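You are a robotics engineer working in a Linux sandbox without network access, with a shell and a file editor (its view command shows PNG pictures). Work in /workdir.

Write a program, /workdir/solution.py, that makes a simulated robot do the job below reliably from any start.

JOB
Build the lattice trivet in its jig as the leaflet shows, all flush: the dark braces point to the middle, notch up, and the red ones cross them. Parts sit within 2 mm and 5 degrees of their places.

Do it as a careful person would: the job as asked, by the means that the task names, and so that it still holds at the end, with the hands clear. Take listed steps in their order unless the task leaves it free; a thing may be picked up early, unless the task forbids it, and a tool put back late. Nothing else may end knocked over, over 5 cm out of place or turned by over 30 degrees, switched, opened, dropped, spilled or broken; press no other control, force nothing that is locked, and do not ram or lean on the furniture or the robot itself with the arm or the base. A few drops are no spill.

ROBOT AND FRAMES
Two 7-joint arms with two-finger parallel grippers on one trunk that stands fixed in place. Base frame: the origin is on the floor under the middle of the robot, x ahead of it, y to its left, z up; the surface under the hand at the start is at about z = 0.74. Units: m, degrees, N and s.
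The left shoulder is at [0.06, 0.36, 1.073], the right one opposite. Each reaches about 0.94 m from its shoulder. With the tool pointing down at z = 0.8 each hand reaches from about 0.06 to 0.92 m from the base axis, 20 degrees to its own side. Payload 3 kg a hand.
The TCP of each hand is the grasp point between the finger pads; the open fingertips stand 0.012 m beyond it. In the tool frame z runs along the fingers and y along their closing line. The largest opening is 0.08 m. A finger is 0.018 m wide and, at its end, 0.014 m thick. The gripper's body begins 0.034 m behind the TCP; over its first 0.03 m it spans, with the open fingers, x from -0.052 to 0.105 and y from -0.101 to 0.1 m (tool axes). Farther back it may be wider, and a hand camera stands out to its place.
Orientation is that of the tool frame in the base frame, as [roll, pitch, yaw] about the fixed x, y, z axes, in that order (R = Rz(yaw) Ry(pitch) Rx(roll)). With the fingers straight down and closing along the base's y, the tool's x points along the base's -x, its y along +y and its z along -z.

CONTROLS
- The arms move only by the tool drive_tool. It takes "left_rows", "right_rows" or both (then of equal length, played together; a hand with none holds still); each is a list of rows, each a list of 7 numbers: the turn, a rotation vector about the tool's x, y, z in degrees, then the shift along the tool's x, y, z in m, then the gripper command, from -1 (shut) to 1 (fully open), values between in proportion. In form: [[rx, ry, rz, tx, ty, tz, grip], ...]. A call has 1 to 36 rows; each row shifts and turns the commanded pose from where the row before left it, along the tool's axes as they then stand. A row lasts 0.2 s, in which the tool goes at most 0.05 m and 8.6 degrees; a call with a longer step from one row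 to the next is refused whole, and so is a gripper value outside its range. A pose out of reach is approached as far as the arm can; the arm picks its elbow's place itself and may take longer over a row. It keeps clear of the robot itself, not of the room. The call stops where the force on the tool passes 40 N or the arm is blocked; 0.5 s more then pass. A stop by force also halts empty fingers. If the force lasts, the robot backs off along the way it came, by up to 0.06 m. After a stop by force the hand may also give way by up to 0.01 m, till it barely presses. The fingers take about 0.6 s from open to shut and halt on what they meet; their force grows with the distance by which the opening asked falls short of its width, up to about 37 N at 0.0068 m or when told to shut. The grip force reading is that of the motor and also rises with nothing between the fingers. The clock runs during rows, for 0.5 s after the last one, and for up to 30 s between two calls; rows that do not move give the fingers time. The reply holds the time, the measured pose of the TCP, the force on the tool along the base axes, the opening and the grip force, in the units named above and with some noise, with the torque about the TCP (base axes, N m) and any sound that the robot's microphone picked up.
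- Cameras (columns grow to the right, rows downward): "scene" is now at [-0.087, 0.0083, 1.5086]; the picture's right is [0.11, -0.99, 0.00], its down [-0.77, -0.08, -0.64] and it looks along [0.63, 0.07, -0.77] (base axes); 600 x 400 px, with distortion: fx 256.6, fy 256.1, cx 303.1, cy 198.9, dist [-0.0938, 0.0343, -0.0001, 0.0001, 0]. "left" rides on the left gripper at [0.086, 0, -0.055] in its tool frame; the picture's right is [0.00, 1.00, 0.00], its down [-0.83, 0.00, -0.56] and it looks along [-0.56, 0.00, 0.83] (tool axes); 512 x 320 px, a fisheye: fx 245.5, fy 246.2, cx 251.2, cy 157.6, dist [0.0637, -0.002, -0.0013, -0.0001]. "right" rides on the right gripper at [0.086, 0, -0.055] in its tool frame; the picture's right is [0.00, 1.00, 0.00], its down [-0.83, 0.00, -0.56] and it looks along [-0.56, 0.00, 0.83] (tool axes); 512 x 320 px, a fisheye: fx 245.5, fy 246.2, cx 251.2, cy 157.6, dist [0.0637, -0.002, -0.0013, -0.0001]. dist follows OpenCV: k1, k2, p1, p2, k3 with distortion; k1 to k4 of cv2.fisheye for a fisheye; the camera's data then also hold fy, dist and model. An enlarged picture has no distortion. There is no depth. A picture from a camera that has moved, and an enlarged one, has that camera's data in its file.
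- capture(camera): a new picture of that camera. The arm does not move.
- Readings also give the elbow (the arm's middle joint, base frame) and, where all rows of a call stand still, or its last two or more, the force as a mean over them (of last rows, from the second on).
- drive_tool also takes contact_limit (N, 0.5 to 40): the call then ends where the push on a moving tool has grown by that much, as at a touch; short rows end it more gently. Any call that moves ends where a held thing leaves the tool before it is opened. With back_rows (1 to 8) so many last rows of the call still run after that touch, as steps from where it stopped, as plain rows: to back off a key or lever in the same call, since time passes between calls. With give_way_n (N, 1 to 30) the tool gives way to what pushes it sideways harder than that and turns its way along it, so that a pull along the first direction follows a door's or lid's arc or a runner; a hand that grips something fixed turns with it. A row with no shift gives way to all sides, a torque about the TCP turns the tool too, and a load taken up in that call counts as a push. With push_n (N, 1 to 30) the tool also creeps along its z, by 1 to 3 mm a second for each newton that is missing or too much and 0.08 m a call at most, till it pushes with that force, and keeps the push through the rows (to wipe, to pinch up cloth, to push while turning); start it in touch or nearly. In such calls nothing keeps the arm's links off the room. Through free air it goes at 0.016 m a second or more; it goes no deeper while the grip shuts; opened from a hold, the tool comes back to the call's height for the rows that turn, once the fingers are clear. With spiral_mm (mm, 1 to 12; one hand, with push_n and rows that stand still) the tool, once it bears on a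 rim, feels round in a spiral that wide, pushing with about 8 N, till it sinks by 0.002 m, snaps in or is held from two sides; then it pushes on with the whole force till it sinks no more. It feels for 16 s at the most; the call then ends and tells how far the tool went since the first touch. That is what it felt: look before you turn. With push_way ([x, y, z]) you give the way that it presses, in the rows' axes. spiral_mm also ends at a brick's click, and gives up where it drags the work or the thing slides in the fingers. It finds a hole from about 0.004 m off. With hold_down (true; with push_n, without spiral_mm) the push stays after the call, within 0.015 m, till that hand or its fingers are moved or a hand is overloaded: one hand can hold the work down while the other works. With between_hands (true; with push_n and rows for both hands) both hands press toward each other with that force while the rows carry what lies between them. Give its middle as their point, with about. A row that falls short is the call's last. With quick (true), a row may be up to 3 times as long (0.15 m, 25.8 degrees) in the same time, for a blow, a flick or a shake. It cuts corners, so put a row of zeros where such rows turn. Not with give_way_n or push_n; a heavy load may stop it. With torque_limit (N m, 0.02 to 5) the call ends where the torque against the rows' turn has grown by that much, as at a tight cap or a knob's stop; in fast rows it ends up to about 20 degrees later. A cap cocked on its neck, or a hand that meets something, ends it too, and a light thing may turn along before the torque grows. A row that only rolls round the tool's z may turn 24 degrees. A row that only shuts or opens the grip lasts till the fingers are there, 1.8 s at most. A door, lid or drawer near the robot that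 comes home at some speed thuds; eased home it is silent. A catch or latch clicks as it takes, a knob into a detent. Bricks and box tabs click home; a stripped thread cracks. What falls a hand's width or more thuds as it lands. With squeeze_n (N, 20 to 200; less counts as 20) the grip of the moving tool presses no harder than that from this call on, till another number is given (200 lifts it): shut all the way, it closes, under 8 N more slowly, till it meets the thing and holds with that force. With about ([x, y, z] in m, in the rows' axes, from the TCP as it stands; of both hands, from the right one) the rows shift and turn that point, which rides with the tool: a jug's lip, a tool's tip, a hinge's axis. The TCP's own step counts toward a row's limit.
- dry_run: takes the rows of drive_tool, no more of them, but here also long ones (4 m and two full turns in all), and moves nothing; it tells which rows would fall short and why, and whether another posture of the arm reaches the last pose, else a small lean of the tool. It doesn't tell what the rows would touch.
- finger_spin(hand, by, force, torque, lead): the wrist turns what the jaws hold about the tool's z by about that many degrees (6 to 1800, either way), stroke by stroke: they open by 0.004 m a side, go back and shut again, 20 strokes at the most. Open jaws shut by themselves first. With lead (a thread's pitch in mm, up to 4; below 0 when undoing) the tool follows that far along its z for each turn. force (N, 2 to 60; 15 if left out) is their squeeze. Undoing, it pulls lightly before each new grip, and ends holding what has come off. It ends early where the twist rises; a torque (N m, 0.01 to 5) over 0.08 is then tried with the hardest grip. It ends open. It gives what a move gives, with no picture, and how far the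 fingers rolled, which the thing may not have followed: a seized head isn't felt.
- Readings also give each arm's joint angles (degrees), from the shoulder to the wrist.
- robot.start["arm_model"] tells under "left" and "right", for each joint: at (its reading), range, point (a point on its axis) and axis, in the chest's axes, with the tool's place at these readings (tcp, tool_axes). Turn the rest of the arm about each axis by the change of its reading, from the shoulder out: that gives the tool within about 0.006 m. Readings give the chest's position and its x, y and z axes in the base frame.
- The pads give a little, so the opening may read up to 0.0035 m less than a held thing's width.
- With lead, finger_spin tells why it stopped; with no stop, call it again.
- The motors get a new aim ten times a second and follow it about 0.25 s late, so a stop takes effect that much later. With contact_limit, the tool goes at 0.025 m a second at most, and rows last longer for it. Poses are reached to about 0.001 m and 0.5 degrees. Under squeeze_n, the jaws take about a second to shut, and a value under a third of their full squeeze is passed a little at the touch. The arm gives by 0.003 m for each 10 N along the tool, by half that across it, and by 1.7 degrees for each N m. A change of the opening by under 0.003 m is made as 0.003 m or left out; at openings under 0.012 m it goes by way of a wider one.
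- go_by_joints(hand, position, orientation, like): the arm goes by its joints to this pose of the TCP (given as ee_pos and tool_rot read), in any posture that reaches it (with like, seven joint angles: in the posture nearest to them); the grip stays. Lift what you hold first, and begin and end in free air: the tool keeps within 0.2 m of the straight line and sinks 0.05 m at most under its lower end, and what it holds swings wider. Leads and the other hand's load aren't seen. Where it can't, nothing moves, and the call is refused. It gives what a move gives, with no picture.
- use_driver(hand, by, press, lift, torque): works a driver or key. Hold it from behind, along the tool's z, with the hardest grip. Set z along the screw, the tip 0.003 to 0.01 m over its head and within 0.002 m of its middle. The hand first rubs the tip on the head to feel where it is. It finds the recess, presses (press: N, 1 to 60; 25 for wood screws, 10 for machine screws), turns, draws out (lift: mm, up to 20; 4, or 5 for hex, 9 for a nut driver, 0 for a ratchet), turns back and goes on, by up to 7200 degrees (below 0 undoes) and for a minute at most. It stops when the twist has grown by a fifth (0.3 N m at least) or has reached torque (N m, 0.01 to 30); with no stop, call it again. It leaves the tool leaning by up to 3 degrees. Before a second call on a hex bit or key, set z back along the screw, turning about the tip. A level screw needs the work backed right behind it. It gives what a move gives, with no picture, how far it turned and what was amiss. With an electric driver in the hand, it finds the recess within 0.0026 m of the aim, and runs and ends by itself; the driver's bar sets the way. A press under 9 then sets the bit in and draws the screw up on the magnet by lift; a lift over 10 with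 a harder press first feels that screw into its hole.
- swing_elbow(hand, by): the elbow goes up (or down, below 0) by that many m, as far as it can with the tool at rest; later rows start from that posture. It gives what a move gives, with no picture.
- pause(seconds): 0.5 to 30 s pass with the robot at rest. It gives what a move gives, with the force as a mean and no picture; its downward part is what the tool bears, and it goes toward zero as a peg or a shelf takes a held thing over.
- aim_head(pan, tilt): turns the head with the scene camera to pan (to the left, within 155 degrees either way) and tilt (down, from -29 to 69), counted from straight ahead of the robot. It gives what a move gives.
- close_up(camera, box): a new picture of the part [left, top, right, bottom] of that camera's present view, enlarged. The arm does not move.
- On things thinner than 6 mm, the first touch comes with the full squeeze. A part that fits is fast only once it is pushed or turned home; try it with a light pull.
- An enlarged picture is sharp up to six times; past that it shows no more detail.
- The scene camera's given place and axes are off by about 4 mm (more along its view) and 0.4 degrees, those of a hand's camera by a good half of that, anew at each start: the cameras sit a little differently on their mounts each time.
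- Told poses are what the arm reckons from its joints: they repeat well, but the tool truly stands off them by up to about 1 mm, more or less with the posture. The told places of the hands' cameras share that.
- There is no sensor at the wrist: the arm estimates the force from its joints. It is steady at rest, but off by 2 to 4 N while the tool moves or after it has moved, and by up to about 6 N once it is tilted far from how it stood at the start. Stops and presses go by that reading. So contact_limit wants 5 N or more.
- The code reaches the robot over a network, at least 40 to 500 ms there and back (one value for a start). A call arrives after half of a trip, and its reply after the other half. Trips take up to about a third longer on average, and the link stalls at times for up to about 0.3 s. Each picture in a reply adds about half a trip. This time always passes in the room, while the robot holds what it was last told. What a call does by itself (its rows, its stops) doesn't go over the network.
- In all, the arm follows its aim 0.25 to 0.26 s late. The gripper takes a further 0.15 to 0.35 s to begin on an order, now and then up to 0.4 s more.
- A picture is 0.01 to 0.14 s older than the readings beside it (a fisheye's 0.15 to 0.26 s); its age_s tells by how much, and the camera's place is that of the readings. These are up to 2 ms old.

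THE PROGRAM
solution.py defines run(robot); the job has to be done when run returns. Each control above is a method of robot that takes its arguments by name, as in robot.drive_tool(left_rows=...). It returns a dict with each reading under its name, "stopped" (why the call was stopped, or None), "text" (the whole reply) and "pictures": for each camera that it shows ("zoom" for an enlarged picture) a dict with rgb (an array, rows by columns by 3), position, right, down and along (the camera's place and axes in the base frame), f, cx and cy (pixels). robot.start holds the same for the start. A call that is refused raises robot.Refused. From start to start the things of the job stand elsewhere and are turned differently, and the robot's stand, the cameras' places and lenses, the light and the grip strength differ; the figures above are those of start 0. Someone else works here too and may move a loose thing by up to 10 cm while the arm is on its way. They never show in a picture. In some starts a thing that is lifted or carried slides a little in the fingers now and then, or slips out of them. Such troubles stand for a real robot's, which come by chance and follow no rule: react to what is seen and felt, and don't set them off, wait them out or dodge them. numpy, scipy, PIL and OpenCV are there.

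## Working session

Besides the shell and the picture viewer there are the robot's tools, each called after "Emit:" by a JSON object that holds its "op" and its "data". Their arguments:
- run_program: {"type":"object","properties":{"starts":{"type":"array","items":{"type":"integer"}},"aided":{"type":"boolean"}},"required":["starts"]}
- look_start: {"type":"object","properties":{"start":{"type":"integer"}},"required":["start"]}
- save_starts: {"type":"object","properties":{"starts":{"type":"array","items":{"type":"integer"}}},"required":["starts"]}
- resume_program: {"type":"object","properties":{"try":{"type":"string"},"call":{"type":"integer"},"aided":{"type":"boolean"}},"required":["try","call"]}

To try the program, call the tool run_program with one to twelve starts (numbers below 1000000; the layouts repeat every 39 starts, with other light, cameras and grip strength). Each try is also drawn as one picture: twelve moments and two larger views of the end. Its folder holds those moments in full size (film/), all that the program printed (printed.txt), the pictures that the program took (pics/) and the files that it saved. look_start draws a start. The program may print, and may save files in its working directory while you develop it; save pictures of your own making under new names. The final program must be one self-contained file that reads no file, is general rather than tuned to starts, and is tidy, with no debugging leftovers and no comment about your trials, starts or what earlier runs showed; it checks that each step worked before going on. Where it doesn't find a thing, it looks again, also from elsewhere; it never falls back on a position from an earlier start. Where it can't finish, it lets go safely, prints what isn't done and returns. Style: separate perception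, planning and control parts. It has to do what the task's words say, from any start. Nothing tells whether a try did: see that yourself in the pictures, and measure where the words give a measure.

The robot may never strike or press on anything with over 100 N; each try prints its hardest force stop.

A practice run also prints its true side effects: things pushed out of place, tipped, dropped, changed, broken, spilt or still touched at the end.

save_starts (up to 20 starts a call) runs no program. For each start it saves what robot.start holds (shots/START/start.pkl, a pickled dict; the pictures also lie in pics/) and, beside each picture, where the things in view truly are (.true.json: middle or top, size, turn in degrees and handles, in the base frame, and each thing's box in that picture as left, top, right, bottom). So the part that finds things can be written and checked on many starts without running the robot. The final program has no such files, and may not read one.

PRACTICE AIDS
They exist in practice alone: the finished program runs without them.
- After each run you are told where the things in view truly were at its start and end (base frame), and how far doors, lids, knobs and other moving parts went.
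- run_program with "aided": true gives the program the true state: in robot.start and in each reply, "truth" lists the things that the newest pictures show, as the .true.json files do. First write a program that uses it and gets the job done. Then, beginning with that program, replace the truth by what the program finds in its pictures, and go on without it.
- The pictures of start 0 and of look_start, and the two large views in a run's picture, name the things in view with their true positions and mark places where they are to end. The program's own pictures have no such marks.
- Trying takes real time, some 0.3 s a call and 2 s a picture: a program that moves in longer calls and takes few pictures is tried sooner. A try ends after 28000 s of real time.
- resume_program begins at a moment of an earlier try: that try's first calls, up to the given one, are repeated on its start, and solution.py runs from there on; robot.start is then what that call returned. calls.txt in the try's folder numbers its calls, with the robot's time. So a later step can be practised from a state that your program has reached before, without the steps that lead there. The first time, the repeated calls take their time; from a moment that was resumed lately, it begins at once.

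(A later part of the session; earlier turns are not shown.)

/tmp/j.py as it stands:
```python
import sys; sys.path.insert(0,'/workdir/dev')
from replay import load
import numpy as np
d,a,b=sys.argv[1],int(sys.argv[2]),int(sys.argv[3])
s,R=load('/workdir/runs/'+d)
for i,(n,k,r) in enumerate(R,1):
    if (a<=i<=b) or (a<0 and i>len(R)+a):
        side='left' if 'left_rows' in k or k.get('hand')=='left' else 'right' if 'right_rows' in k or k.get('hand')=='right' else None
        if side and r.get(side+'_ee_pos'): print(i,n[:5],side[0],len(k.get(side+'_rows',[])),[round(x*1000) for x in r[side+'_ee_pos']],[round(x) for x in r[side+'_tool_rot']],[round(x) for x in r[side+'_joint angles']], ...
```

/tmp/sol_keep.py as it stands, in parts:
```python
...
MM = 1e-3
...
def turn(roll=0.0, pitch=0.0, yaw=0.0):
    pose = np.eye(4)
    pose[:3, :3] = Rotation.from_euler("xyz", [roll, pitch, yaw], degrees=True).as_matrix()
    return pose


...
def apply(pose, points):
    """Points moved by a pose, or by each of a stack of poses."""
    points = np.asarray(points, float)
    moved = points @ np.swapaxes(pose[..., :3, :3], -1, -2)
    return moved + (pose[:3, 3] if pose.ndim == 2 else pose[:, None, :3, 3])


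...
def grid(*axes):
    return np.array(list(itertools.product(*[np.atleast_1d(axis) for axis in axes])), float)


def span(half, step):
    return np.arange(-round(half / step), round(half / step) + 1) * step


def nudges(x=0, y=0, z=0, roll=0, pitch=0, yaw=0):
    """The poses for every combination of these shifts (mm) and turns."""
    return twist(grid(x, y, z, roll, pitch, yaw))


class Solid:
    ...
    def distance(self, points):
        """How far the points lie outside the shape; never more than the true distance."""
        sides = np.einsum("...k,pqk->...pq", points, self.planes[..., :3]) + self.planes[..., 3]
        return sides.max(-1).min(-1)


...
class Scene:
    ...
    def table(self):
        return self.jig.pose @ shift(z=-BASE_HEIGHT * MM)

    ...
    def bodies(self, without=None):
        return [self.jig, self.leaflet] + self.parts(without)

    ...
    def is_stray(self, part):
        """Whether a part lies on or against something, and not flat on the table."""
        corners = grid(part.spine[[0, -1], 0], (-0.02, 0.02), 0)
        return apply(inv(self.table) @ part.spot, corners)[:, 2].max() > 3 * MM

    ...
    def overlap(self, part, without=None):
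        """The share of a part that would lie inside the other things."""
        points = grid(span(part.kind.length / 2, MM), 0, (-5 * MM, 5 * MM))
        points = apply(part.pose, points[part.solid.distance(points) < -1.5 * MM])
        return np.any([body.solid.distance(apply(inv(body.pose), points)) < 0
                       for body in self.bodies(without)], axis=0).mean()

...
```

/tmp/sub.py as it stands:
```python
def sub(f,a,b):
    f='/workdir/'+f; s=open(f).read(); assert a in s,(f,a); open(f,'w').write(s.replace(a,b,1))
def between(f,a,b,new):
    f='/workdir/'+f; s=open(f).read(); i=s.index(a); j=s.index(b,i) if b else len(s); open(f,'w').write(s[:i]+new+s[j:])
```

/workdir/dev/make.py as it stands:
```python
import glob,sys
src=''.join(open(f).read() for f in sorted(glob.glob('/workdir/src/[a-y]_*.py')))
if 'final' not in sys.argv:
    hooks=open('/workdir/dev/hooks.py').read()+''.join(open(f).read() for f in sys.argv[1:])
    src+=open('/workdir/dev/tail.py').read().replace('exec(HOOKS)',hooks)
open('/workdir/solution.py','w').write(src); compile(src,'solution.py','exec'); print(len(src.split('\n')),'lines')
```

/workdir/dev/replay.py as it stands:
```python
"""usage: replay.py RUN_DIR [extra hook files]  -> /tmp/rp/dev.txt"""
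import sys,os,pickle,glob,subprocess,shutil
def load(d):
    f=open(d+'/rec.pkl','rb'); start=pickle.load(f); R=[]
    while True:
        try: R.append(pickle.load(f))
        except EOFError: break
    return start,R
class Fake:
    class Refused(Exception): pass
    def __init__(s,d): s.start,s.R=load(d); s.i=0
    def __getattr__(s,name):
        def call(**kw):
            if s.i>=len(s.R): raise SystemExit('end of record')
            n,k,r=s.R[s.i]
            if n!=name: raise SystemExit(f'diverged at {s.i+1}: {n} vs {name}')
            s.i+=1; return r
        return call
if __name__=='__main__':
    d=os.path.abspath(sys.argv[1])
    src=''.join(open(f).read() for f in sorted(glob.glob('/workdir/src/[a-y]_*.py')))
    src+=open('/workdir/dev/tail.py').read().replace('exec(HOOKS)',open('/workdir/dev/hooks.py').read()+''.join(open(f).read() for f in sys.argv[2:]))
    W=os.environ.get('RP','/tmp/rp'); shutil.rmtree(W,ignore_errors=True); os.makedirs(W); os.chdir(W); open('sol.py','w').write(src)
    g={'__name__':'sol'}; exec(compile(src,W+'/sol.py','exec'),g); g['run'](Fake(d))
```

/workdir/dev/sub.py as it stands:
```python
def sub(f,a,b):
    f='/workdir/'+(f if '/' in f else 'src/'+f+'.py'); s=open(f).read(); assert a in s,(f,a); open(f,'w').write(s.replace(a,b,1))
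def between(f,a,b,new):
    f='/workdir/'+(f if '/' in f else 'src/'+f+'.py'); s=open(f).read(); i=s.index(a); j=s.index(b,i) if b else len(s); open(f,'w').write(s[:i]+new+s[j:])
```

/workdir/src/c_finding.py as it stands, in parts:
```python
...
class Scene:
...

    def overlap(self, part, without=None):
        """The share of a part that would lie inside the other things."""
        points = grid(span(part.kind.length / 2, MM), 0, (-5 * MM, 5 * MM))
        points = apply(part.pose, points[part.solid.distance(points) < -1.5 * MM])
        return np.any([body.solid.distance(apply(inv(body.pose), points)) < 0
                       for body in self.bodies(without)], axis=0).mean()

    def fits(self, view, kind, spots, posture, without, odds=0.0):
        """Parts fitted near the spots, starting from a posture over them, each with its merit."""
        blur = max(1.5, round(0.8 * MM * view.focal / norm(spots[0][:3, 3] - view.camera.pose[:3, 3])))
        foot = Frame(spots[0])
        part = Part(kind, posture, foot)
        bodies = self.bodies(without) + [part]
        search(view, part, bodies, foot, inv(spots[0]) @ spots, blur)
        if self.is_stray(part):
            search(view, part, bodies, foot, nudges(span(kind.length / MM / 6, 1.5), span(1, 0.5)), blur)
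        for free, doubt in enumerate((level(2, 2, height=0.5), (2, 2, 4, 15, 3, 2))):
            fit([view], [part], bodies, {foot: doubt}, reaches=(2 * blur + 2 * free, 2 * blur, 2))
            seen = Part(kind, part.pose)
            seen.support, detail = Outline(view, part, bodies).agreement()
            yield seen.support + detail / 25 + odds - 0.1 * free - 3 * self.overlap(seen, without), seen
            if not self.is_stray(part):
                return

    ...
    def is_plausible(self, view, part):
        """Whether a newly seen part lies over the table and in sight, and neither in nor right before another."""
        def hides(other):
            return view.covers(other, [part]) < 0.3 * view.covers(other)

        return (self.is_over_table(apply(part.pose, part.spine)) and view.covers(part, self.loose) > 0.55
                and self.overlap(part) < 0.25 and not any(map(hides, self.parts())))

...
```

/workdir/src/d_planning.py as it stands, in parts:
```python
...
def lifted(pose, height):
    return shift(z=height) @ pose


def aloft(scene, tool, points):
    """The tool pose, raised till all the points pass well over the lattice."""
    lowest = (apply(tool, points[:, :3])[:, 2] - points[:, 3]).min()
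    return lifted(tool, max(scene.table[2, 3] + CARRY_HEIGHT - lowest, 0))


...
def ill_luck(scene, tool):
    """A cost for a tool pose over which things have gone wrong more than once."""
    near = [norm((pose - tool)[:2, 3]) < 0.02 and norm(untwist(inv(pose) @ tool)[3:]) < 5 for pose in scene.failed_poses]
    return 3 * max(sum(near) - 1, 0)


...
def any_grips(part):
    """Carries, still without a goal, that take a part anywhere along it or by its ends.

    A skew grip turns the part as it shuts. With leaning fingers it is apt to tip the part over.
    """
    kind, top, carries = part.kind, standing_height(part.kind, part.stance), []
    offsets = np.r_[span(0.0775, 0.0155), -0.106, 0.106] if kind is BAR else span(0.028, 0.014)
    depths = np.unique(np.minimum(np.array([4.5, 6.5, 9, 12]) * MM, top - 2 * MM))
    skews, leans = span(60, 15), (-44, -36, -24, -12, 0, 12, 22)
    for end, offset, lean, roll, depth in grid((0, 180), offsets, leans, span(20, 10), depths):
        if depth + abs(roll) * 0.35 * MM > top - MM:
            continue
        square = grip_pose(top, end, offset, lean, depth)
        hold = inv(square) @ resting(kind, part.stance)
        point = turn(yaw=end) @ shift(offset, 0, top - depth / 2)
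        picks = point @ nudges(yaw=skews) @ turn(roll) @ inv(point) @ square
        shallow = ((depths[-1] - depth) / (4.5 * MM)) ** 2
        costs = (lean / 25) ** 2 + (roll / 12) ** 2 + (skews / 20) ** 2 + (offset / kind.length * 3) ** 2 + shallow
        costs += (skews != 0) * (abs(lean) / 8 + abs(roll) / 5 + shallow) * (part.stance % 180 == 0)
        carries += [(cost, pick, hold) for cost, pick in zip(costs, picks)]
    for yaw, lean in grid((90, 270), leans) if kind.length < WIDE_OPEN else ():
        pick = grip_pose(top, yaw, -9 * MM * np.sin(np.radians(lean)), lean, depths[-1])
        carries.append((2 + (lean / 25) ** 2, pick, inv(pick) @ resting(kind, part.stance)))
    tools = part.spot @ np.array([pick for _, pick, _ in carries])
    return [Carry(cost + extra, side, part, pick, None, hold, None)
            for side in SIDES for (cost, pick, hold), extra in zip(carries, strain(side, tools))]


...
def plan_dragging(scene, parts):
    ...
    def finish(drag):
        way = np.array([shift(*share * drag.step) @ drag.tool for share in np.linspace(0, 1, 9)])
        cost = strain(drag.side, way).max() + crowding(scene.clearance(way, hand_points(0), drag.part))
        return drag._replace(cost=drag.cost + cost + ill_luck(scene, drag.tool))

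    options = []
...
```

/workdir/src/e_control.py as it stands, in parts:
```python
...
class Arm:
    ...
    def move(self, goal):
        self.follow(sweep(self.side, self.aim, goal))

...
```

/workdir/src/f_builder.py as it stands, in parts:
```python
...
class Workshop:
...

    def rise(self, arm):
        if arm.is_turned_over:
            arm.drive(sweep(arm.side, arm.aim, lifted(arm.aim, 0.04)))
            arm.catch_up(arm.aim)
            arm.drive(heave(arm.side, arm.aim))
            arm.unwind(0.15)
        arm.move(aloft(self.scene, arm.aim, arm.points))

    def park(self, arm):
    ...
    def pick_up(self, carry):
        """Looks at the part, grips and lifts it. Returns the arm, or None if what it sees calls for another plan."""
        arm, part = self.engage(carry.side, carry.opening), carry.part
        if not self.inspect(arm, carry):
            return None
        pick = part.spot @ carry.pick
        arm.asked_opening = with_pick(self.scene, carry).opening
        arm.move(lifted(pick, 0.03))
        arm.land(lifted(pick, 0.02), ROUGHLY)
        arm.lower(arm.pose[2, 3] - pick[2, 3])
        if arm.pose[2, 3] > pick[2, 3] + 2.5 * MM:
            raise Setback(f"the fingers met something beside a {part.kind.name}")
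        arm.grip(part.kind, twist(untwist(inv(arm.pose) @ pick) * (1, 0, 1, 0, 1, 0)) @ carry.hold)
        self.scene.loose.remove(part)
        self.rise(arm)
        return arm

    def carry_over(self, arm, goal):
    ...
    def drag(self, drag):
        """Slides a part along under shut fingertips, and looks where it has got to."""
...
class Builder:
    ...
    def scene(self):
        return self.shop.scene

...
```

View /tmp/m.png

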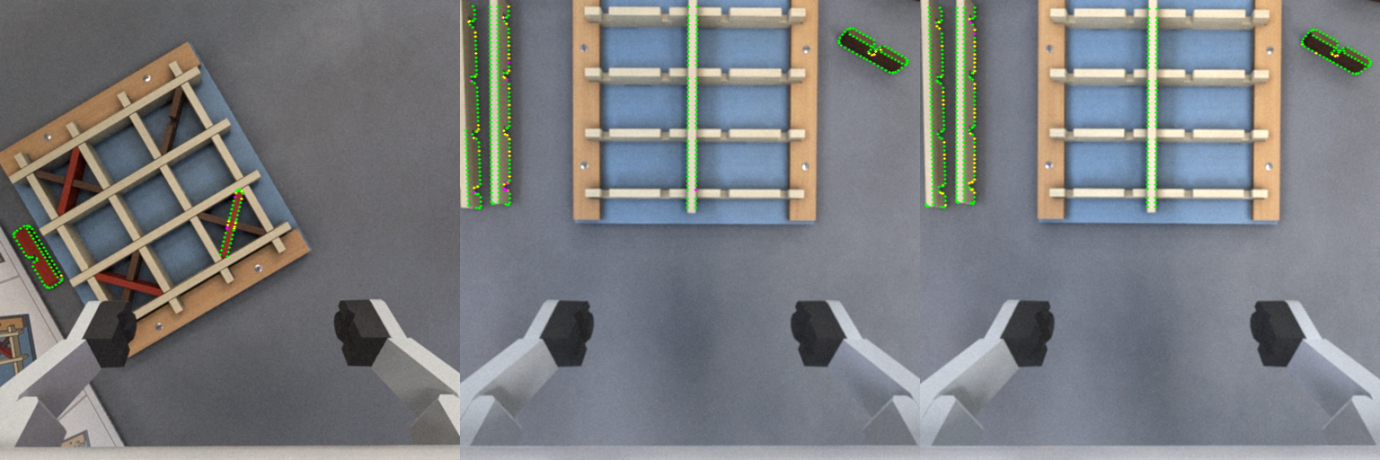

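```bash
cd /workdir && python3 - <<'E'
exec(open('/workdir/dev/sub.py').read())
sub('d_planning','''        picks = point @ nudges(yaw=skews) @ turn(roll) @ inv(point) @ square
''','''        leaning = np.degrees(np.arcsin((part.spot @ point)[2, 1]))
        picks = point @ nudges(yaw=skews) @ turn(roll - leaning) @ inv(point) @ square
''')
sub('d_planning','''        return drag._replace(cost=drag.cost + cost + ill_luck(scene, drag.tool))
''','''        in_vain = sum(norm((pose - drag.tool)[:2, 3]) < 0.025 for pose in scene.failed_poses)
        return drag._replace(cost=drag.cost + cost + 3 * in_vain)
''')
E
head -12 dev/pics.py; grep -n "" runs/024_start93/dev.txt | sed -n '/forced over/,$p' | grep -v -e UNWOUND -e close_up -e aim_head -e capture | head -48 | cut -c1-200 | cut -d: -f2-
```

```text
"""pics.py RUN call call ... [raw] -> /tmp/m.png"""
import sys; sys.path.insert(0,'/workdir/dev')
import glob,cv2,numpy as np
from PIL import Image
from replay import load
ims=[]; run=None; R=None; raw=False; z=1.25; cols=2
for a in sys.argv[1:]:
    if a=='raw': raw=True
    elif a=='ov': raw=False
    elif a.startswith('z='): z=float(a[2:])
    elif a.startswith('c='): cols=int(a[2:])
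    elif '/' in a: run=a; R=None
NOTE forced over bar [724.16 127.69 800.17]
      #316 t=747.8 l n=1 [785.9 127.7 811.1] [179.7, -0.3, -0.6] F [0.8, 1.4, 0.8] w 0.0201 
      #317 t=749.3 l n=1 [785.9 127.7 811.2] [179.7, -0.3, -0.6] F [0.7, 1.5, 0.9] w 0.0 
SETBACK a bar is not in the left hand
      #318 t=750.5 l n=2 [785.9 127.7 811.2] [179.7, -0.3, -0.6] F [0.9, 1.4, 0.9] w 0.0 
      #319 t=758.6 l n=36 [438.3 829.8 914.8] [-179.6, 0.5, -147.2] F [0.5, 0.0, 1.3] w 0.0 
      #320 t=761.6 l n=11 [353.2 863.3 927.3] [-179.5, 0.2, -120.4] F [0.1, -0.3, 0.3] w 0.0 
      #321 t=762.7 l n=1 [350.  860.1 929.5] [-179.5, 0.2, -120.4] F [-0.4, 0.5, -0.5] w 0.0 
SURVEY head leaflet [145.4  -64.61  -1.1 ] jig 0.90 missing [0, 0, 0] r180[575,376]-36 r180[876,424]-23 r180[732,467]-23 r180[914,312]-36 d0[828,-328]-92 d0[805,-164]-74 d0[837,-208]-89 d0[935,-35
  TRUTH b180![742,124,762][0,-4,4] 0.67 err [-17, 3, -13] yaw 1 tilt 173/176
      #330 t=787.4 l n=35 [780.9 165.2 950.5] [-179.4, -34.0, -90.8] F [0.4, 2.8, 0.1] w 0.0802 
      #331 t=788.4 l n=1 [786.2 168.7 946.4] [-179.4, -34.0, -90.8] F [-1.0, 0.9, 0.9] w 0.0802 
SURVEY head leaflet [145.4  -64.61  -1.1 ] jig 0.86 missing [0, 0, 0] r180[914,312]-36 b180![724,121,777][0,0,4]
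  TRUTH b180![724,121,777][0,0,4] 0.81 err [1, 1, 3] yaw 1 tilt 173/180
NOTE check proud [] gone []                                          [0.88 0.93 0.95 0.97 0.92 0.92 0.7 ]
PLAN upper bar 4 lF 0.35 b180![724,121,777][0,0,4] pick [180, 0, 4] put [588.53 231.78] [-180, 0, -180] 24
      #333 t=803.3 l n=36 [744.1 135.1 868.7] [179.2, 10.6, 87.3] F [-0.2, 0.4, 2.6] w 0.0236 
      #334 t=808.8 l n=23 [724.4 121.7 833.7] [179.9, -0.2, 3.9] F [0.1, 0.0, 1.4] w 0.0236 
  SETTLE [ 1.46 -1.19  6.43 -3.18 -2.59 -0.13] 180 0.79
  TRUTH inspect b180![725,121,784][-3,-3,4] 0.79 err [-1, 0, 10] yaw 1 tilt 173/176
      #336 t=813.4 l n=3 [724.5 121.9 821.4] [176.7, -2.8, 4.1] F [-0.8, 0.6, 1.5] w 0.0236 
      #337 t=814.8 l n=3 [725.4 120.5 812.5] [176.7, -2.8, 4.1] F [-0.2, 0.4, 2.6] w 0.0236 
      #338 t=817.1 l n=7 [725.7 120.9 791.2] [176.7, -2.7, 4.1] F [-0.4, -0.3, 2.4] w 0.0236 
      #339 t=818.6 l n=1 [725.8 121.1 791.5] [176.7, -2.7, 4.1] F [0.1, -0.1, 2.9] w 0.0068 
      #340 t=819.8 l n=2 [725.6 121.1 811.4] [176.7, -2.7, 4.0] F [-1.6, 0.7, -0.5] w 0.0068 
      #341 t=822.7 l n=36 [703.4 143.2 810.3] [176.2, -0.9, 33.8] F [0.8, 0.1, 0.6] w 0.0 stopped in row 10 (left hand): the held thing left the tool; the commanded pose is now the
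SETBACK a bar is not in the left hand
      #342 t=824.0 l n=2 [703.5 143.2 810.2] [176.3, -0.8, 33.8] F [0.8, 0.0, 0.5] w 0.0 
      #343 t=832.1 l n=36 [376.4 847.8 925.8] [-179.9, 0.2, -127.3] F [1.6, -0.4, 0.7] w 0.0 
      #344 t=834.2 l n=6 [349.5 859.3 930.3] [-179.9, 0.1, -120.1] F [0.4, 1.3, 2.1] w 0.0 
SURVEY head leaflet [144.89 -64.31  -1.  ] jig 0.82 missing [0, 0, 0] r180[575,376]-35 r180[876,425]-23 r180[914,313]-36 r180[733,467]-23 b90[726,189]5 d0[827,-328]-93 d0[805,-164]-74 d0[836,-207]
      #353 t=857.2 l n=32 [723.6 178.3 946.5] [-179.9, -34.0, -119.9] F [0.0, 0.9, 0.8] w 0.0798 
SURVEY head leaflet [144.89 -64.31  -1.  ] jig 0.93 missing [0, 0, 0] r180[575,376]-35 d0[805,-164]-74 b90[726,189]5
NOTE check proud ['lower bar 1', 'lower bar 2', 'lower bar 3', 'lower bar 4', 'upper bar 1', 'upper bar 2'] gone []                                          [0.4  0.38 0.4  0.35 0.46 0.47 0.27]
      #355 t=872.2 l n=23 [825.9  96.9 803.1] [-179.9, 7.9, -179.7] F [0.4, 0.0, 1.2] w 0.0 
      #356 t=875.4 l n=11 [826.6  96.6 784.4] [-179.6, 8.1, -179.7] F [0.3, 0.7, 1.4] w 0.0 stopped in row 11 (left hand): the force on the tool changed by as much as was asked; the 
      #357 t=883.2 l n=35 [829.1  96.4 784.2] [-179.3, 8.2, 179.6] F [-8.6, 6.3, 31.1] w 0.0 
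  WIGGLED
  PRESSED 2.02 left 3.2
      #358 t=884.5 l n=2 [827.2  96.7 784.5] [-179.8, 8.0, 179.9] F [2.1, -0.3, 5.7] w 0.0 
      #359 t=885.5 l n=1 [826.7  96.7 797.9] [-180.0, 7.7, 179.9] F [0.0, 0.5, -0.2] w 0.0 
      #360 t=886.7 l n=1 [830.3  95.6 803. ] [-180.0, 7.7, 179.9] F [-0.3, 1.3, 0.0] w 0.0 
SETBACK lower bar 1 is not flush
      #361 t=887.9 l n=2 [830.3  95.7 803.2] [-180.0, 7.8, 179.9] F [-0.3, 1.4, 0.0] w 0.0 
      #362 t=896.0 l n=36 [362.4 855.8 930.2] [-180.0, 0.1, -121.1] F [2.2, -0.4, 1.0] w 0.0 
      #363 t=897.7 l n=4 [350.2 859.3 931.5] [179.9, 0.1, -120.1] F [2.2, 0.4, 0.6] w 0.0 
SURVEY head leaflet [145.17 -64.88  -1.17] jig 0.84 missing [0, 0, 0] r180[575,377]-36 r180[876,425]-23 r180[915,313]-36 r180[733,468]-23 b90[726,189]5 b180![817,35,766][1,2,91] d0[827,-329]-93 d0
  TRUTH b180![817,35,766][1,2,91] 0.79 err [0, 3, 2] yaw 0 tilt 2/178
```

```bash
cd /workdir && python3 - <<'E'
exec(open('/workdir/dev/sub.py').read())
between('c_finding','    def overlap','    def fits','''    def misfit(self, part, without=None):
        """How much it speaks against a part's pose that it lies inside the other things, or floats over them."""
        core = grid(span(part.kind.length / 2, MM), 0, (-5 * MM, 5 * MM))
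        core = apply(part.pose, core[part.solid.distance(core) < -1.5 * MM])
        gaps = [body.solid.distance(apply(inv(body.pose), core)) for body in self.bodies(without)]
        gaps = np.min(gaps + [core[:, 2] - self.table[2, 3]], axis=0)
        return 3 * np.mean(gaps < 0) + 0.03 * np.clip(gaps.min() / MM - 5, 0, 10)

''')
sub('c_finding','3 * self.overlap(seen, without)','self.misfit(seen, without)')
sub('c_finding','self.overlap(part) < 0.25','self.misfit(part) < 0.75')
sub('f_builder','''    def rise(self, arm):
''','''    def rise(self, arm, extra=0.0):
''')
sub('f_builder','''        arm.move(aloft(self.scene, arm.aim, arm.points))
''','''        arm.move(lifted(aloft(self.scene, arm.aim, arm.points), extra))
''')
sub('f_builder','''        self.scene.loose.remove(part)
        self.rise(arm)
        return arm
''','''        self.scene.loose.remove(part)
        self.rise(arm, 0.04 if self.scene.is_stray(part) else 0)
        return arm
''')
E
cat dev/index.py | head -20; python3 dev/index.py 023 024; python3 - <<'E'
import pickle
I=pickle.load(open('/workdir/dev/strays.pkl','rb'))
print(len(I), sum(i[1] for i in I))
E
```

```text
"""Indexes the dumped surveys (with full truth), dropping repeats."""
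import sys; sys.path.insert(0,'/workdir/dev')
from lib import *
from replay import load
out=[]
for run in sorted(sum([glob.glob('/workdir/runs/'+a+'*') for a in sys.argv[1:]],[])):
    _,R=load(run); seen=set()
    for f in sorted(glob.glob(run+'/s0*.pkl')+glob.glob(run+'/s1*.pkl')):
        d=pickle.load(open(f,'rb')); n=int(f.split('/')[-1][1:5]); head=not d['blockers']
        truth=R[n-1][2].get('truth')
        if not truth: continue
        key=(d['tag'],head,tuple(tuple((np.array(t['centre'])/.004).round()) for t in truth if abs(t['centre'][0]-d['jig'][0,3])<.2 and abs(t['centre'][1]-d['jig'][1,3])<.2),() if head else tuple((d['cam'][:3,3]/.03).round()))
        if key in seen: continue
        seen.add(key); out.append((f,head,d['tag'],truth))
pickle.dump(out,open('/workdir/dev/strays.pkl','wb')); print(len(out),sum(o[1] for o in out),sum(o[2]=='inspect' for o in out))
384 157 62
384 157
```

```bash
cd /workdir && (timeout 3000 python3 dev/evalstray.py hand && cat /tmp/ev.txt)
```

```text
Still running in the background as job /tmp/bash_jobs.1000/65cc7cf458df (pid 9823).
```

```bash
cat /tmp/bash_jobs.1000/65cc7cf458df/stdout
```

```text
227 views 154 strays Counter({'missed': 29, 'off': 26, 'lost': 4, 'phantom': 4}) mean time 6.7
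023/40/s0470_inspect ('lost',)
023/42/s0116 ('missed', 'dark brace', [0.727, -0.255, 0.748], -78.0, 0)
023/42/s0189 ('missed', 'dark brace', [0.687, -0.257, 0.748], -89.0, 0)
023/44/s0504 ('off', 'd90![808,-10,774]25', (0.77), [-2.0, -3.0, 1.0], -8)
023/46/s0064 ('phantom', 'b180![650,240,759]4', (0.9))
023/46/s0064 ('missed', 'lattice bar', [0.735, 0.25, 0.749], 0.0, 180)
023/78/s0703 ('off', 'r180![564,199,774]46', (0.88), [-5.0, 1.0, 13.0], 12)
023/79/s0065 ('off', 'b0[663,179]-2', (0.67), [1.0, 14.0, 0.0], 180)
023/79/s0072_inspect ('lost',)
023/82/s0832_inspect ('off', 'r180![615,-27,767]-41', (0.68), [-2.0, -0.0, -3.0], 20)
023/82/s0834_inspect ('lost',)
023/83/s0039_inspect ('lost',)
023/83/s0583 ('off', 'b180![728,38,778]0', (0.96), [-3.0, 0.0, 9.0], 0)
023/83/s1186 ('off', 'b180![728,42,778]0', (0.97), [-3.0, -1.0, 9.0], 0)
023/83/s1351 ('phantom', 'b180![705,42,778]0', (0.89))
023/83/s1411_inspect ('off', 'b180![716,42,772]0', (0.9), [9.0, 0.0, 4.0], 4)
023/83/s1458 ('missed', 'lattice bar', [0.735, 0.25, 0.749], 0.0, 180)
024/85/s0645 ('off', 'd0![784,-25,769]-45', (0.8), [5.0, 1.0, -8.0], -13)
024/85/s0653_inspect ('off', 'd0![788,-27,768]-44', (0.56), [1.0, -0.0, -8.0], -13)
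024/86/s0537 ('off', 'd0![686,195,777]46', (0.76), [2.0, 1.0, -7.0], -4)
024/86/s0539_inspect ('off', 'd0![686,195,774]45', (0.78), [1.0, 0.0, -5.0], 1)
024/92/s0678 ('off', 'r180![565,124,778]82', (0.76), [0.0, -5.0, 4.0], -45)
024/93/s0332 ('off', 'b180![724,121,777]4', (0.81), [1.0, 1.0, 3.0], -7)
024/93/s0335_inspect ('off', 'b180![725,121,784]4', (0.79), [-1.0, -0.0, 10.0], -3)
024/93/s0354 ('missed', 'lattice bar', [0.758, 0.035, 0.764], -89.0, 2)
024/93/s0354 ('missed', 'lattice bar', [0.729, -0.058, 0.767], -180.0, 178)
024/93/s0354 ('missed', 'lattice bar', [0.696, 0.035, 0.764], -89.0, 2)
024/93/s0354 ('missed', 'lattice bar', [0.82, 0.036, 0.764], 91.0, 2)
024/93/s0354 ('missed', 'lattice bar', [0.727, 0.066, 0.763], -180.0, 178)
024/93/s0354 ('missed', 'lattice bar', [0.634, 0.035, 0.764], -89.0, 2)
024/93/s0354 ('missed', 'lattice bar', [0.728, 0.004, 0.765], -180.0, 178)
024/93/s0374 ('off', 'b180![820,35,766]91', (0.95), [-0.0, 0.0, 2.0], -177)
024/93/s0374 ('missed', 'lattice bar', [0.758, 0.035, 0.764], -89.0, 2)
024/93/s0374 ('missed', 'lattice bar', [0.729, -0.059, 0.767], -179.0, 178)
024/93/s0374 ('missed', 'lattice bar', [0.696, 0.033, 0.764], -89.0, 2)
024/93/s0374 ('missed', 'lattice bar', [0.634, 0.032, 0.764], -89.0, 2)
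024/93/s0374 ('missed', 'lattice bar', [0.728, 0.003, 0.765], -179.0, 178)
024/93/s0378_inspect ('off', 'b180![820,37,767]91', (0.79), [-2.0, 0.0, 3.0], -177)
024/93/s0413 ('missed', 'lattice bar', [0.758, 0.033, 0.764], -89.0, 2)
024/93/s0413 ('missed', 'lattice bar', [0.7, 0.035, 0.764], -87.0, 2)
024/93/s0413 ('missed', 'lattice bar', [0.726, 0.189, 0.744], 5.0, 90)
024/93/s0413 ('missed', 'lattice bar', [0.588, 0.126, 0.748], -88.0, 0)
024/93/s0415 ('missed', 'lattice bar', [0.758, 0.033, 0.764], -89.0, 2)
024/93/s0415 ('missed', 'lattice bar', [0.7, 0.035, 0.764], -87.0, 2)
024/93/s0417 ('missed', 'lattice bar', [0.758, 0.033, 0.764], -89.0, 2)
024/93/s0419 ('missed', 'lattice bar', [0.588, 0.126, 0.748], -88.0, 0)
024/93/s0433 ('off', 'b180[520,301]-31', (0.89), [1.0, -3.0, -11.0], -7)
024/93/s0433 ('off', 'b180[456,192]-32', (0.67), [1.0, -4.0, -7.0], -5)
024/93/s0433 ('phantom', 'b180![583,106,761]-85', (0.68))
024/93/s0433 ('missed', 'lattice bar', [0.586, 0.229, 0.766], 60.0, 7)
024/93/s0433 ('missed', 'lattice bar', [0.588, 0.126, 0.748], -88.0, 0)
024/93/s0445_inspect ('off', 'b0![587,127,755]-88', (0.69), [1.0, 0.0, -7.0], -3)
024/93/s0474 ('off', 'b180[457,194]-31', (0.83), [0.0, -3.0, -6.0], -5)
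024/93/s0474 ('off', 'b180[524,303]-30', (0.97), [-0.0, 1.0, -10.0], -6)
024/93/s0476_inspect ('off', 'b180![594,241,766]59', (0.76), [-14.0, 0.0, 0.0], -174)
024/93/s0503 ('missed', 'lattice bar', [0.7, 0.035, 0.764], -87.0, 2)
024/93/s0510_inspect ('off', 'b180![585,65,771]31', (0.98), [-10.0, -0.0, 5.0], 0)
024/93/s0536 ('phantom', 'b180[547,-123]-30', (0.66))
024/93/s0536 ('missed', 'lattice bar', [0.527, -0.111, 0.749], -30.0, 180)
024/93/s0539_inspect ('off', 'b180![520,168,759]30', (0.99), [-3.0, -0.0, -0.0], -1)
024/94/s0489 ('missed', 'lattice bar', [0.496, -0.221, 0.744], -50.0, 90)
024/94/s0514 ('off', 'b180![497,-221,748]-50', (0.76), [0.0, 2.0, 4.0], -54)
024/94/s0514 ('off', 'd0![589,-272,757]30', (0.89), [3.0, -0.0, -9.0], -14)
```

```bash
cd /workdir && grep -n "rise" dev/hooks.py dev/drops.py dev/dump.py | cut -c1-150; python3 dev/make.py dev/drops.py dev/dump.py
```

```text
dev/hooks.py:44:_old_rise = Workshop.rise
dev/hooks.py:45:def _rise(self, arm):
dev/hooks.py:49:    return _old_rise(self, arm)
dev/hooks.py:50:Workshop.rise = _rise
2111 lines
```

Emit:
{"op": "run_program", "data": {"starts": [125,126,127,128,129,130,131,132,133,134,135,136], "aided": true}}

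```text
start 125: the program ran to its end; ended at 105 s after 47 calls; force stops 0; side effects: trivet under1 is still touched; picture: runs/026_start125/film.png
truly, at the start (base frame, m): 
truly, at the end (base frame, m): 
ile "solution.py", line 1985, in _pick
    return _old_pick(self, c)
  File "solution.py", line 1657, in pick_up
    self.rise(arm, 0.04 if self.scene.is_stray(part) else 0)
    ~~~~~~~~~^^^^^^^^^^^^^^^^^^^^^^^^^^^^^^^^^^^^^^^^^^^^^^^
TypeError: _rise() takes 2 positional arguments but 3 were given

start 126: the program ran to its end; ended at 104 s after 42 calls; force stops 0; side effects: trivet under2 is still touched; picture: runs/026_start126/film.png
truly, at the start (base frame, m): 
truly, at the end (base frame, m): 
ile "solution.py", line 1985, in _pick
    return _old_pick(self, c)
  File "solution.py", line 1657, in pick_up
    self.rise(arm, 0.04 if self.scene.is_stray(part) else 0)
    ~~~~~~~~~^^^^^^^^^^^^^^^^^^^^^^^^^^^^^^^^^^^^^^^^^^^^^^^
TypeError: _rise() takes 2 positional arguments but 3 were given

start 127: the program ran to its end; ended at 251 s after 68 calls; force stops 0; side effects: trivet under0 is still touched; picture: runs/026_start127/film.png
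truly, at the start (base frame, m): 
truly, at the end (base frame, m): 
ile "solution.py", line 1985, in _pick
    return _old_pick(self, c)
  File "solution.py", line 1657, in pick_up
    self.rise(arm, 0.04 if self.scene.is_stray(part) else 0)
    ~~~~~~~~~^^^^^^^^^^^^^^^^^^^^^^^^^^^^^^^^^^^^^^^^^^^^^^^
TypeError: _rise() takes 2 positional arguments but 3 were given

start 128: the program ran to its end; ended at 243 s after 73 calls; force stops 0; side effects: trivet under0 is still touched; picture: runs/026_start128/film.png
truly, at the start (base frame, m): 
truly, at the end (base frame, m): 
ile "solution.py", line 1985, in _pick
    return _old_pick(self, c)
  File "solution.py", line 1657, in pick_up
    self.rise(arm, 0.04 if self.scene.is_stray(part) else 0)
    ~~~~~~~~~^^^^^^^^^^^^^^^^^^^^^^^^^^^^^^^^^^^^^^^^^^^^^^^
TypeError: _rise() takes 2 positional arguments but 3 were given

start 129: the program ran to its end; ended at 118 s after 45 calls; force stops 0; side effects: trivet under0 is still touched; picture: runs/026_start129/film.png
truly, at the start (base frame, m): 
truly, at the end (base frame, m): 
ile "solution.py", line 1985, in _pick
    return _old_pick(self, c)
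  File "solution.py", line 1657, in pick_up
    self.rise(arm, 0.04 if self.scene.is_stray(part) else 0)
    ~~~~~~~~~^^^^^^^^^^^^^^^^^^^^^^^^^^^^^^^^^^^^^^^^^^^^^^^
TypeError: _rise() takes 2 positional arguments but 3 were given

start 130: the program ran to its end; ended at 116 s after 45 calls; force stops 0; side effects: trivet under0 is still touched; picture: runs/026_start130/film.png
truly, at the start (base frame, m): lattice bar middle [0.375, -0.065, 0.748], turned -120.0 degrees; lattice bar middle [0.621, 0.225, 0.749], turned 1.0 degrees; dark brace middle [0.698, -0.169, 0.748], turned 86.0 degrees; red brace middle [0.539, 0.408, 0.748], turned -9.0 degrees; lattice bar middle [0.519, -0.276, 0.748], turned -113.0 degrees; lattice bar middle [0.635, 0.25, 0.749], turned 0.0 degrees; dark brace middle [0.695, -0.303, 0.748], turned -86.0 degrees; red brace middle [0.555, 0.358, 0.748], turned -16.0 degrees; lattice bar middle [0.629, -0.254, 0.748], turned -110.0 degrees; lattice bar middle [0.717, 0.28, 0.749], turned 0.0 degrees; dark brace middle [0.747, -0.271, 0.748], turned -137.0 degrees; red brace middle [0.707, 0.418, 0.748], turned -31.0 degrees; lattice bar middle [0.885, -0.375, 0.748], turned 51.0 degrees; lattice bar middle [0.629, 0.307, 0.749], turned 0.0 degrees; dark brace middle [0.642, -0.416, 0.748], turned -93.0 degrees; red brace middle [0.77, 0.345, 0.748], turned 17.0 degrees
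truly, at the end (base frame, m): lattice bar middle [0.374, -0.064, 0.749], turned -119.0 degrees; lattice bar middle [0.621, 0.225, 0.749], turned 1.0 degrees; dark brace middle [0.698, -0.169, 0.748], turned 86.0 degrees; red brace middle [0.539, 0.408, 0.748], turned -9.0 degrees; lattice bar middle [0.519, -0.276, 0.748], turned -113.0 degrees; lattice bar middle [0.635, 0.25, 0.749], turned 0.0 degrees; dark brace middle [0.695, -0.303, 0.748], turned -86.0 degrees; red brace middle [0.555, 0.358, 0.748], turned -16.0 degrees; lattice bar middle [0.629, -0.254, 0.748], turned -110.0 degrees; lattice bar middle [0.717, 0.28, 0.749], turned 0.0 degrees; dark brace middle [0.747, -0.271, 0.748], turned -137.0 degrees; red brace middle [0.707, 0.418, 0.748], turned -31.0 degrees; lattice bar middle [0.885, -0.375, 0.748], turned 51.0 degrees; lattice bar middle [0.629, 0.307, 0.749], turned 0.0 degrees; dark brace middle [0.642, -0.416, 0.748], turned -93.0 degrees; red brace middle [0.77, 0.345, 0.748], turned 17.0 degrees
ile "solution.py", line 1985, in _pick
    return _old_pick(self, c)
  File "solution.py", line 1657, in pick_up
    self.rise(arm, 0.04 if self.scene.is_stray(part) else 0)
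    ~~~~~~~~~^^^^^^^^^^^^^^^^^^^^^^^^^^^^^^^^^^^^^^^^^^^^^^^
TypeError: _rise() takes 2 positional arguments but 3 were given

start 131: the program ran to its end; ended at 99 s after 43 calls; force stops 0; side effects: trivet under2 is still touched; picture: runs/026_start131/film.png
truly, at the start (base frame, m): 
truly, at the end (base frame, m): 
ile "solution.py", line 1985, in _pick
    return _old_pick(self, c)
  File "solution.py", line 1657, in pick_up
    self.rise(arm, 0.04 if self.scene.is_stray(part) else 0)
    ~~~~~~~~~^^^^^^^^^^^^^^^^^^^^^^^^^^^^^^^^^^^^^^^^^^^^^^^
TypeError: _rise() takes 2 positional arguments but 3 were given

start 132: the program ran to its end; ended at 99 s after 43 calls; force stops 0; side effects: trivet under2 is still touched; picture: runs/026_start132/film.png
truly, at the start (base frame, m): 
truly, at the end (base frame, m): 
ile "solution.py", line 1985, in _pick
    return _old_pick(self, c)
  File "solution.py", line 1657, in pick_up
    self.rise(arm, 0.04 if self.scene.is_stray(part) else 0)
    ~~~~~~~~~^^^^^^^^^^^^^^^^^^^^^^^^^^^^^^^^^^^^^^^^^^^^^^^
TypeError: _rise() takes 2 positional arguments but 3 were given

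start 133: the program ran to its end; ended at 107 s after 45 calls; force stops 1, the hardest at 40 N; side effects: trivet under2 is still touched; picture: runs/026_start133/film.png
truly, at the start (base frame, m): 
truly, at the end (base frame, m): 
ile "solution.py", line 1985, in _pick
    return _old_pick(self, c)
  File "solution.py", line 1657, in pick_up
    self.rise(arm, 0.04 if self.scene.is_stray(part) else 0)
    ~~~~~~~~~^^^^^^^^^^^^^^^^^^^^^^^^^^^^^^^^^^^^^^^^^^^^^^^
TypeError: _rise() takes 2 positional arguments but 3 were given

start 134: the program ran to its end; ended at 128 s after 49 calls; force stops 0; side effects: trivet under2 is still touched; picture: runs/026_start134/film.png
truly, at the start (base frame, m): lattice bar middle [0.614, -0.181, 0.748], turned -91.0 degrees; lattice bar middle [0.655, 0.253, 0.749], turned 4.0 degrees; dark brace middle [0.698, -0.107, 0.748], turned -80.0 degrees; red brace middle [0.462, 0.435, 0.748], turned 4.0 degrees; lattice bar middle [0.539, -0.219, 0.748], turned -75.0 degrees; lattice bar middle [0.655, 0.295, 0.749], turned -5.0 degrees; dark brace middle [0.699, -0.204, 0.748], turned -103.0 degrees; red brace middle [0.566, 0.423, 0.748], turned 4.0 degrees; lattice bar middle [0.343, -0.029, 0.748], turned -112.0 degrees; lattice bar middle [0.582, 0.349, 0.749], turned 2.0 degrees; dark brace middle [0.743, -0.151, 0.748], turned -83.0 degrees; red brace middle [0.82, 0.342, 0.748], turned 5.0 degrees; lattice bar middle [0.654, -0.183, 0.748], turned -86.0 degrees; lattice bar middle [0.611, 0.387, 0.749], turned 4.0 degrees; dark brace middle [0.861, -0.241, 0.748], turned -28.0 degrees; red brace middle [0.82, 0.419, 0.748], turned -20.0 degrees
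truly, at the end (base frame, m): lattice bar middle [0.614, -0.181, 0.748], turned -91.0 degrees; lattice bar middle [0.655, 0.253, 0.749], turned 4.0 degrees; dark brace middle [0.698, -0.107, 0.748], turned -80.0 degrees; red brace middle [0.462, 0.435, 0.748], turned 4.0 degrees; lattice bar middle [0.539, -0.219, 0.748], turned -75.0 degrees; lattice bar middle [0.655, 0.295, 0.749], turned -5.0 degrees; dark brace middle [0.699, -0.204, 0.748], turned -103.0 degrees; red brace middle [0.566, 0.423, 0.748], turned 4.0 degrees; lattice bar middle [0.342, -0.029, 0.749], turned -112.0 degrees; lattice bar middle [0.582, 0.349, 0.749], turned 2.0 degrees; dark brace middle [0.743, -0.151, 0.748], turned -83.0 degrees; red brace middle [0.82, 0.342, 0.748], turned 5.0 degrees; lattice bar middle [0.654, -0.183, 0.748], turned -86.0 degrees; lattice bar middle [0.611, 0.387, 0.749], turned 4.0 degrees; dark brace middle [0.861, -0.241, 0.748], turned -28.0 degrees; red brace middle [0.82, 0.419, 0.748], turned -20.0 degrees
ile "solution.py", line 1985, in _pick
    return _old_pick(self, c)
  File "solution.py", line 1657, in pick_up
    self.rise(arm, 0.04 if self.scene.is_stray(part) else 0)
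    ~~~~~~~~~^^^^^^^^^^^^^^^^^^^^^^^^^^^^^^^^^^^^^^^^^^^^^^^
TypeError: _rise() takes 2 positional arguments but 3 were given

start 135: the program ran to its end; ended at 107 s after 47 calls; force stops 0; side effects: trivet under0 is still touched; picture: runs/026_start135/film.png
truly, at the start (base frame, m): 
truly, at the end (base frame, m): 
ile "solution.py", line 1985, in _pick
    return _old_pick(self, c)
  File "solution.py", line 1657, in pick_up
    self.rise(arm, 0.04 if self.scene.is_stray(part) else 0)
    ~~~~~~~~~^^^^^^^^^^^^^^^^^^^^^^^^^^^^^^^^^^^^^^^^^^^^^^^
TypeError: _rise() takes 2 positional arguments but 3 were given

start 136: the program ran to its end; ended at 113 s after 44 calls; force stops 0; side effects: trivet under2 is still touched; picture: runs/026_start136/film.png
truly, at the start (base frame, m): 
truly, at the end (base frame, m): 
ile "solution.py", line 1985, in _pick
    return _old_pick(self, c)
  File "solution.py", line 1657, in pick_up
    self.rise(arm, 0.04 if self.scene.is_stray(part) else 0)
    ~~~~~~~~~^^^^^^^^^^^^^^^^^^^^^^^^^^^^^^^^^^^^^^^^^^^^^^^
TypeError: _rise() takes 2 positional arguments but 3 were given
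```

```bash
cd /workdir && sed -i 's/def _rise(self, arm):/def _rise(self, arm, *a):/; s/return _old_rise(self, arm)/return _old_rise(self, arm, *a)/' dev/hooks.py; python3 /tmp/j.py 026_start133 1 45 130 | grep -i "stop" | cut -c1-300; grep -v "^      #" runs/026_start127/dev.txt | cut -c1-330 | head -14;  grep -v "^      #" runs/026_start128/dev.txt | cut -c1-330 | head -14
```

```text
21 drive r 27 [552, -68, 763] [-180, 0, -140] [4, 39, 25, 119, -33, 29, 13] 15 stopped in row 13 (right hand): the force on the tool changed by as much as was asked; the commanded pose now lies on the row's line, as far along as the tool got clock: 35.2
34 drive l 27 [552, 33, 764] [-180, 0, 140] [8, 41, 24, 115, -31, 31, 15] 15 stopped in row 12 (left hand): the force on the tool passed its limit at 40 N (the readings are from after the stop); the commanded pose is now the measured one clock: 68.0
  UNWOUND () right [-58.3, 15.5, -1.6, 120.5, 0.6, 44.0, -0.4] [ 0.35 -0.86  0.93]
  UNWOUND () left [-58.5, 15.4, -1.4, 120.6, 0.7, 43.9, -0.5] [0.35 0.86 0.93]
CAL right mount [-0.92 -1.8   6.1  -0.25 -0.01  0.03] jig [624.92  34.98 752.3    0.     0.     0.01] [0.94 0.93 0.95]
CAL left mount [ 0.72 -1.16 -1.34 -0.2  -0.06 -0.08] jig [624.79  34.79 751.9    0.     0.    -0.13] [0.88 0.93 0.92]
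SURVEY head leaflet [158.96  70.91   3.96] jig 0.95 missing [0, 1, 0] r180[762,397]34 r180[654,459]-5 r180[479,390]-25 r180[599,419]-19 b180[586,240]-5 b180[564,199]1 b0[536,-232]-86 b0[637,-293]-90 b0[591,-257]88 d0[678,-183]-79 d0[728,-158]61 d0[695,-341]76 d0[901,-228]-3 b180[529,291]-7 b180[579,334]3
SURVEY head leaflet [158.96  70.91   3.96] jig 0.96 missing [0, 1, 0] d0[678,-183]-79 b180[586,240]-5 b180[565,199]1 d0[727,-158]61
SURVEY head leaflet [158.96  70.91   3.96] jig 0.95 missing [0, 1, 0] b180[585,240]-5 b180[564,199]1
SURVEY head leaflet [158.96  70.91   3.96] jig 0.93 missing [0, 1, 0] d0[678,-183]-79
SURVEY head leaflet [158.96  70.91   3.96] jig 0.98 missing [0, 1, 0] b180[564,199]1 r180[598,418]-19 r180[479,389]-25 r180[654,458]-5 r180[762,397]33 b180[529,290]-7 b180[578,334]3 b180[585,240]-5
SURVEY head leaflet [158.96  70.91   3.96] jig 0.94 missing [0, 1, 0] b180[585,240]-5 r180[653,458]-5 r180[598,418]-19 r180[762,397]33
SURVEY head leaflet [158.96  70.91   3.96] jig 0.98 missing [0, 1, 0] b0[637,-293]-90 b0[536,-232]-86 b0[592,-257]88 d0[679,-183]-79
SURVEY head leaflet [158.96  70.91   3.96] jig 0.97 missing [0, 1, 0] b0[637,-293]-90 b0[592,-257]88 d0[902,-227]-3 d0[728,-158]61 d0[678,-183]-79 d0[695,-340]76
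PLAN lower bar 1 r 0.3 b0[536,-232]-86 pick [-180, 0, -86] put [717.86  34.79] [-180, 0, -90] 24
  SETTLE [-0.26  0.36  0.33  0.    0.   -0.02] 0 0.86
  UNWOUND () right [-57.9, 15.5, -2.0, 120.5, 1.0, 44.1, -0.9] [ 0.35 -0.86  0.93]
  UNWOUND () left [-57.8, 15.4, -1.9, 120.6, 0.4, 44.0, -0.2] [0.35 0.86 0.93]
CAL right mount [ 2.03  1.69 -1.63  0.26 -0.19 -0.27] jig [624.87 134.98 752.2    0.     0.    -0.15] [0.96 0.94 0.95]
CAL left mount [ 2.13  0.36 -4.45  0.02  0.03 -0.15] jig [625.32 134.93 752.3    0.     0.     0.04] [0.95 0.96 0.92]
SURVEY head leaflet [162.7   84.16   0.95] jig 0.96 missing [0, 1, 0] r180[598,506]18 r180[787,525]26 r180[727,481]-6 r180[465,483]-24 b180[644,438]-5 b180[604,392]-3 b0[525,-128]-89 b0[562,-166]-89 b0[641,-251]-90 d0[752,-43]39 d0[660,-75]-75 d0[846,-95]77 d0[706,-165]85 b180[631,318]4 b180[634,350]0
SURVEY head leaflet [162.7   84.16   0.95] jig 0.96 missing [0, 1, 0] d0[752,-43]39 b180[604,392]-3 b180[635,350]0 b180[631,318]4
SURVEY head leaflet [162.7   84.16   0.95] jig 0.94 missing [0, 1, 0] b180[631,318]4
SURVEY head leaflet [162.7   84.16   0.95] jig 0.93 missing [0, 1, 0] b180[635,350]0 b180[631,318]4 d0[752,-43]39
SURVEY head leaflet [162.7   84.16   0.95] jig 0.97 missing [0, 1, 0] b180[635,350]0 b180[631,318]4 r180[727,481]-6 r180[597,506]18 r180[465,483]-24 r180[786,525]25 b180[603,392]-3 b180[646,438]-5
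SURVEY head leaflet [162.7   84.16   0.95] jig 0.97 missing [0, 1, 0] b0[641,-251]-90 b0[526,-129]-89 b0[562,-166]-89 d0[706,-165]85 d0[660,-75]-75
SURVEY head leaflet [162.7   84.16   0.95] jig 0.90 missing [0, 1, 0] b180[635,350]0 b180[631,318]4 r180[597,506]18 r180[785,524]26 r180[727,481]-6
SURVEY head leaflet [162.7   84.16   0.95] jig 0.81 missing [0, 1, 0] b0[641,-251]-90 d0[705,-164]85 d0[845,-94]77 d0[659,-74]-75
PLAN lower bar 1 l 0.67 b0[526,-129]-89 pick [180, 0, 91] put [718.09 134.87] [180, 0, 90] 18
  SETTLE [-0.26  0.01  0.06  0.    0.    0.11] 0 0.87
```

```bash
cd /workdir && for r in 020_start10 020_start11 022_start49 022_start50 024_start88 024_start89; do echo $r $(grep -m1 SURVEY runs/$r/dev.txt | tr ' ' '\n' | grep -e '^b0' | tr '\n' ' '); done; for r in runs/02[0-6]*; do echo -n "$(grep -m1 SURVEY $r/dev.txt 2>/dev/null | grep -o 'missing \[[^]]*\]' | tr -d 'missing[], ') "; done; ls runs/026_start127/*.pkl | head -3
```

```text
020_start10 b0[537,-232]-86 b0[639,-293]-90 b0[592,-257]88 b0[339,-189]62
020_start11 b0[561,-167]-89 b0[524,-129]-90 b0[640,-252]-90 b0[370,-95]85
022_start49 b0[536,-232]-86 b0[637,-293]-90 b0[591,-258]88 b0[338,-188]62
022_start50 b0[643,-251]-89 b0[563,-166]-89 b0[527,-128]-89 b0[372,-95]85
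024_start88 b0[536,-232]-86 b0[638,-293]-90 b0[592,-257]88 b0[339,-189]62
024_start89 b0[561,-167]-89 b0[640,-252]-90 b0[525,-129]-89 b0[370,-95]85
000 000 000 000 000 000 000 000 000 000 000 000 000 000 000 000 000 000 000 000 000 000 000 000 000 000 000 000 000 000 000 000 000 000 000 000 000 000 000 000 000 000 000 000 000 000 000 000 000 000 000 000 000 000 000 000 000 000 000 000  000 000 010 010 000 000 000 000 000 000 000 000 runs/026_start127/rec.pkl
```

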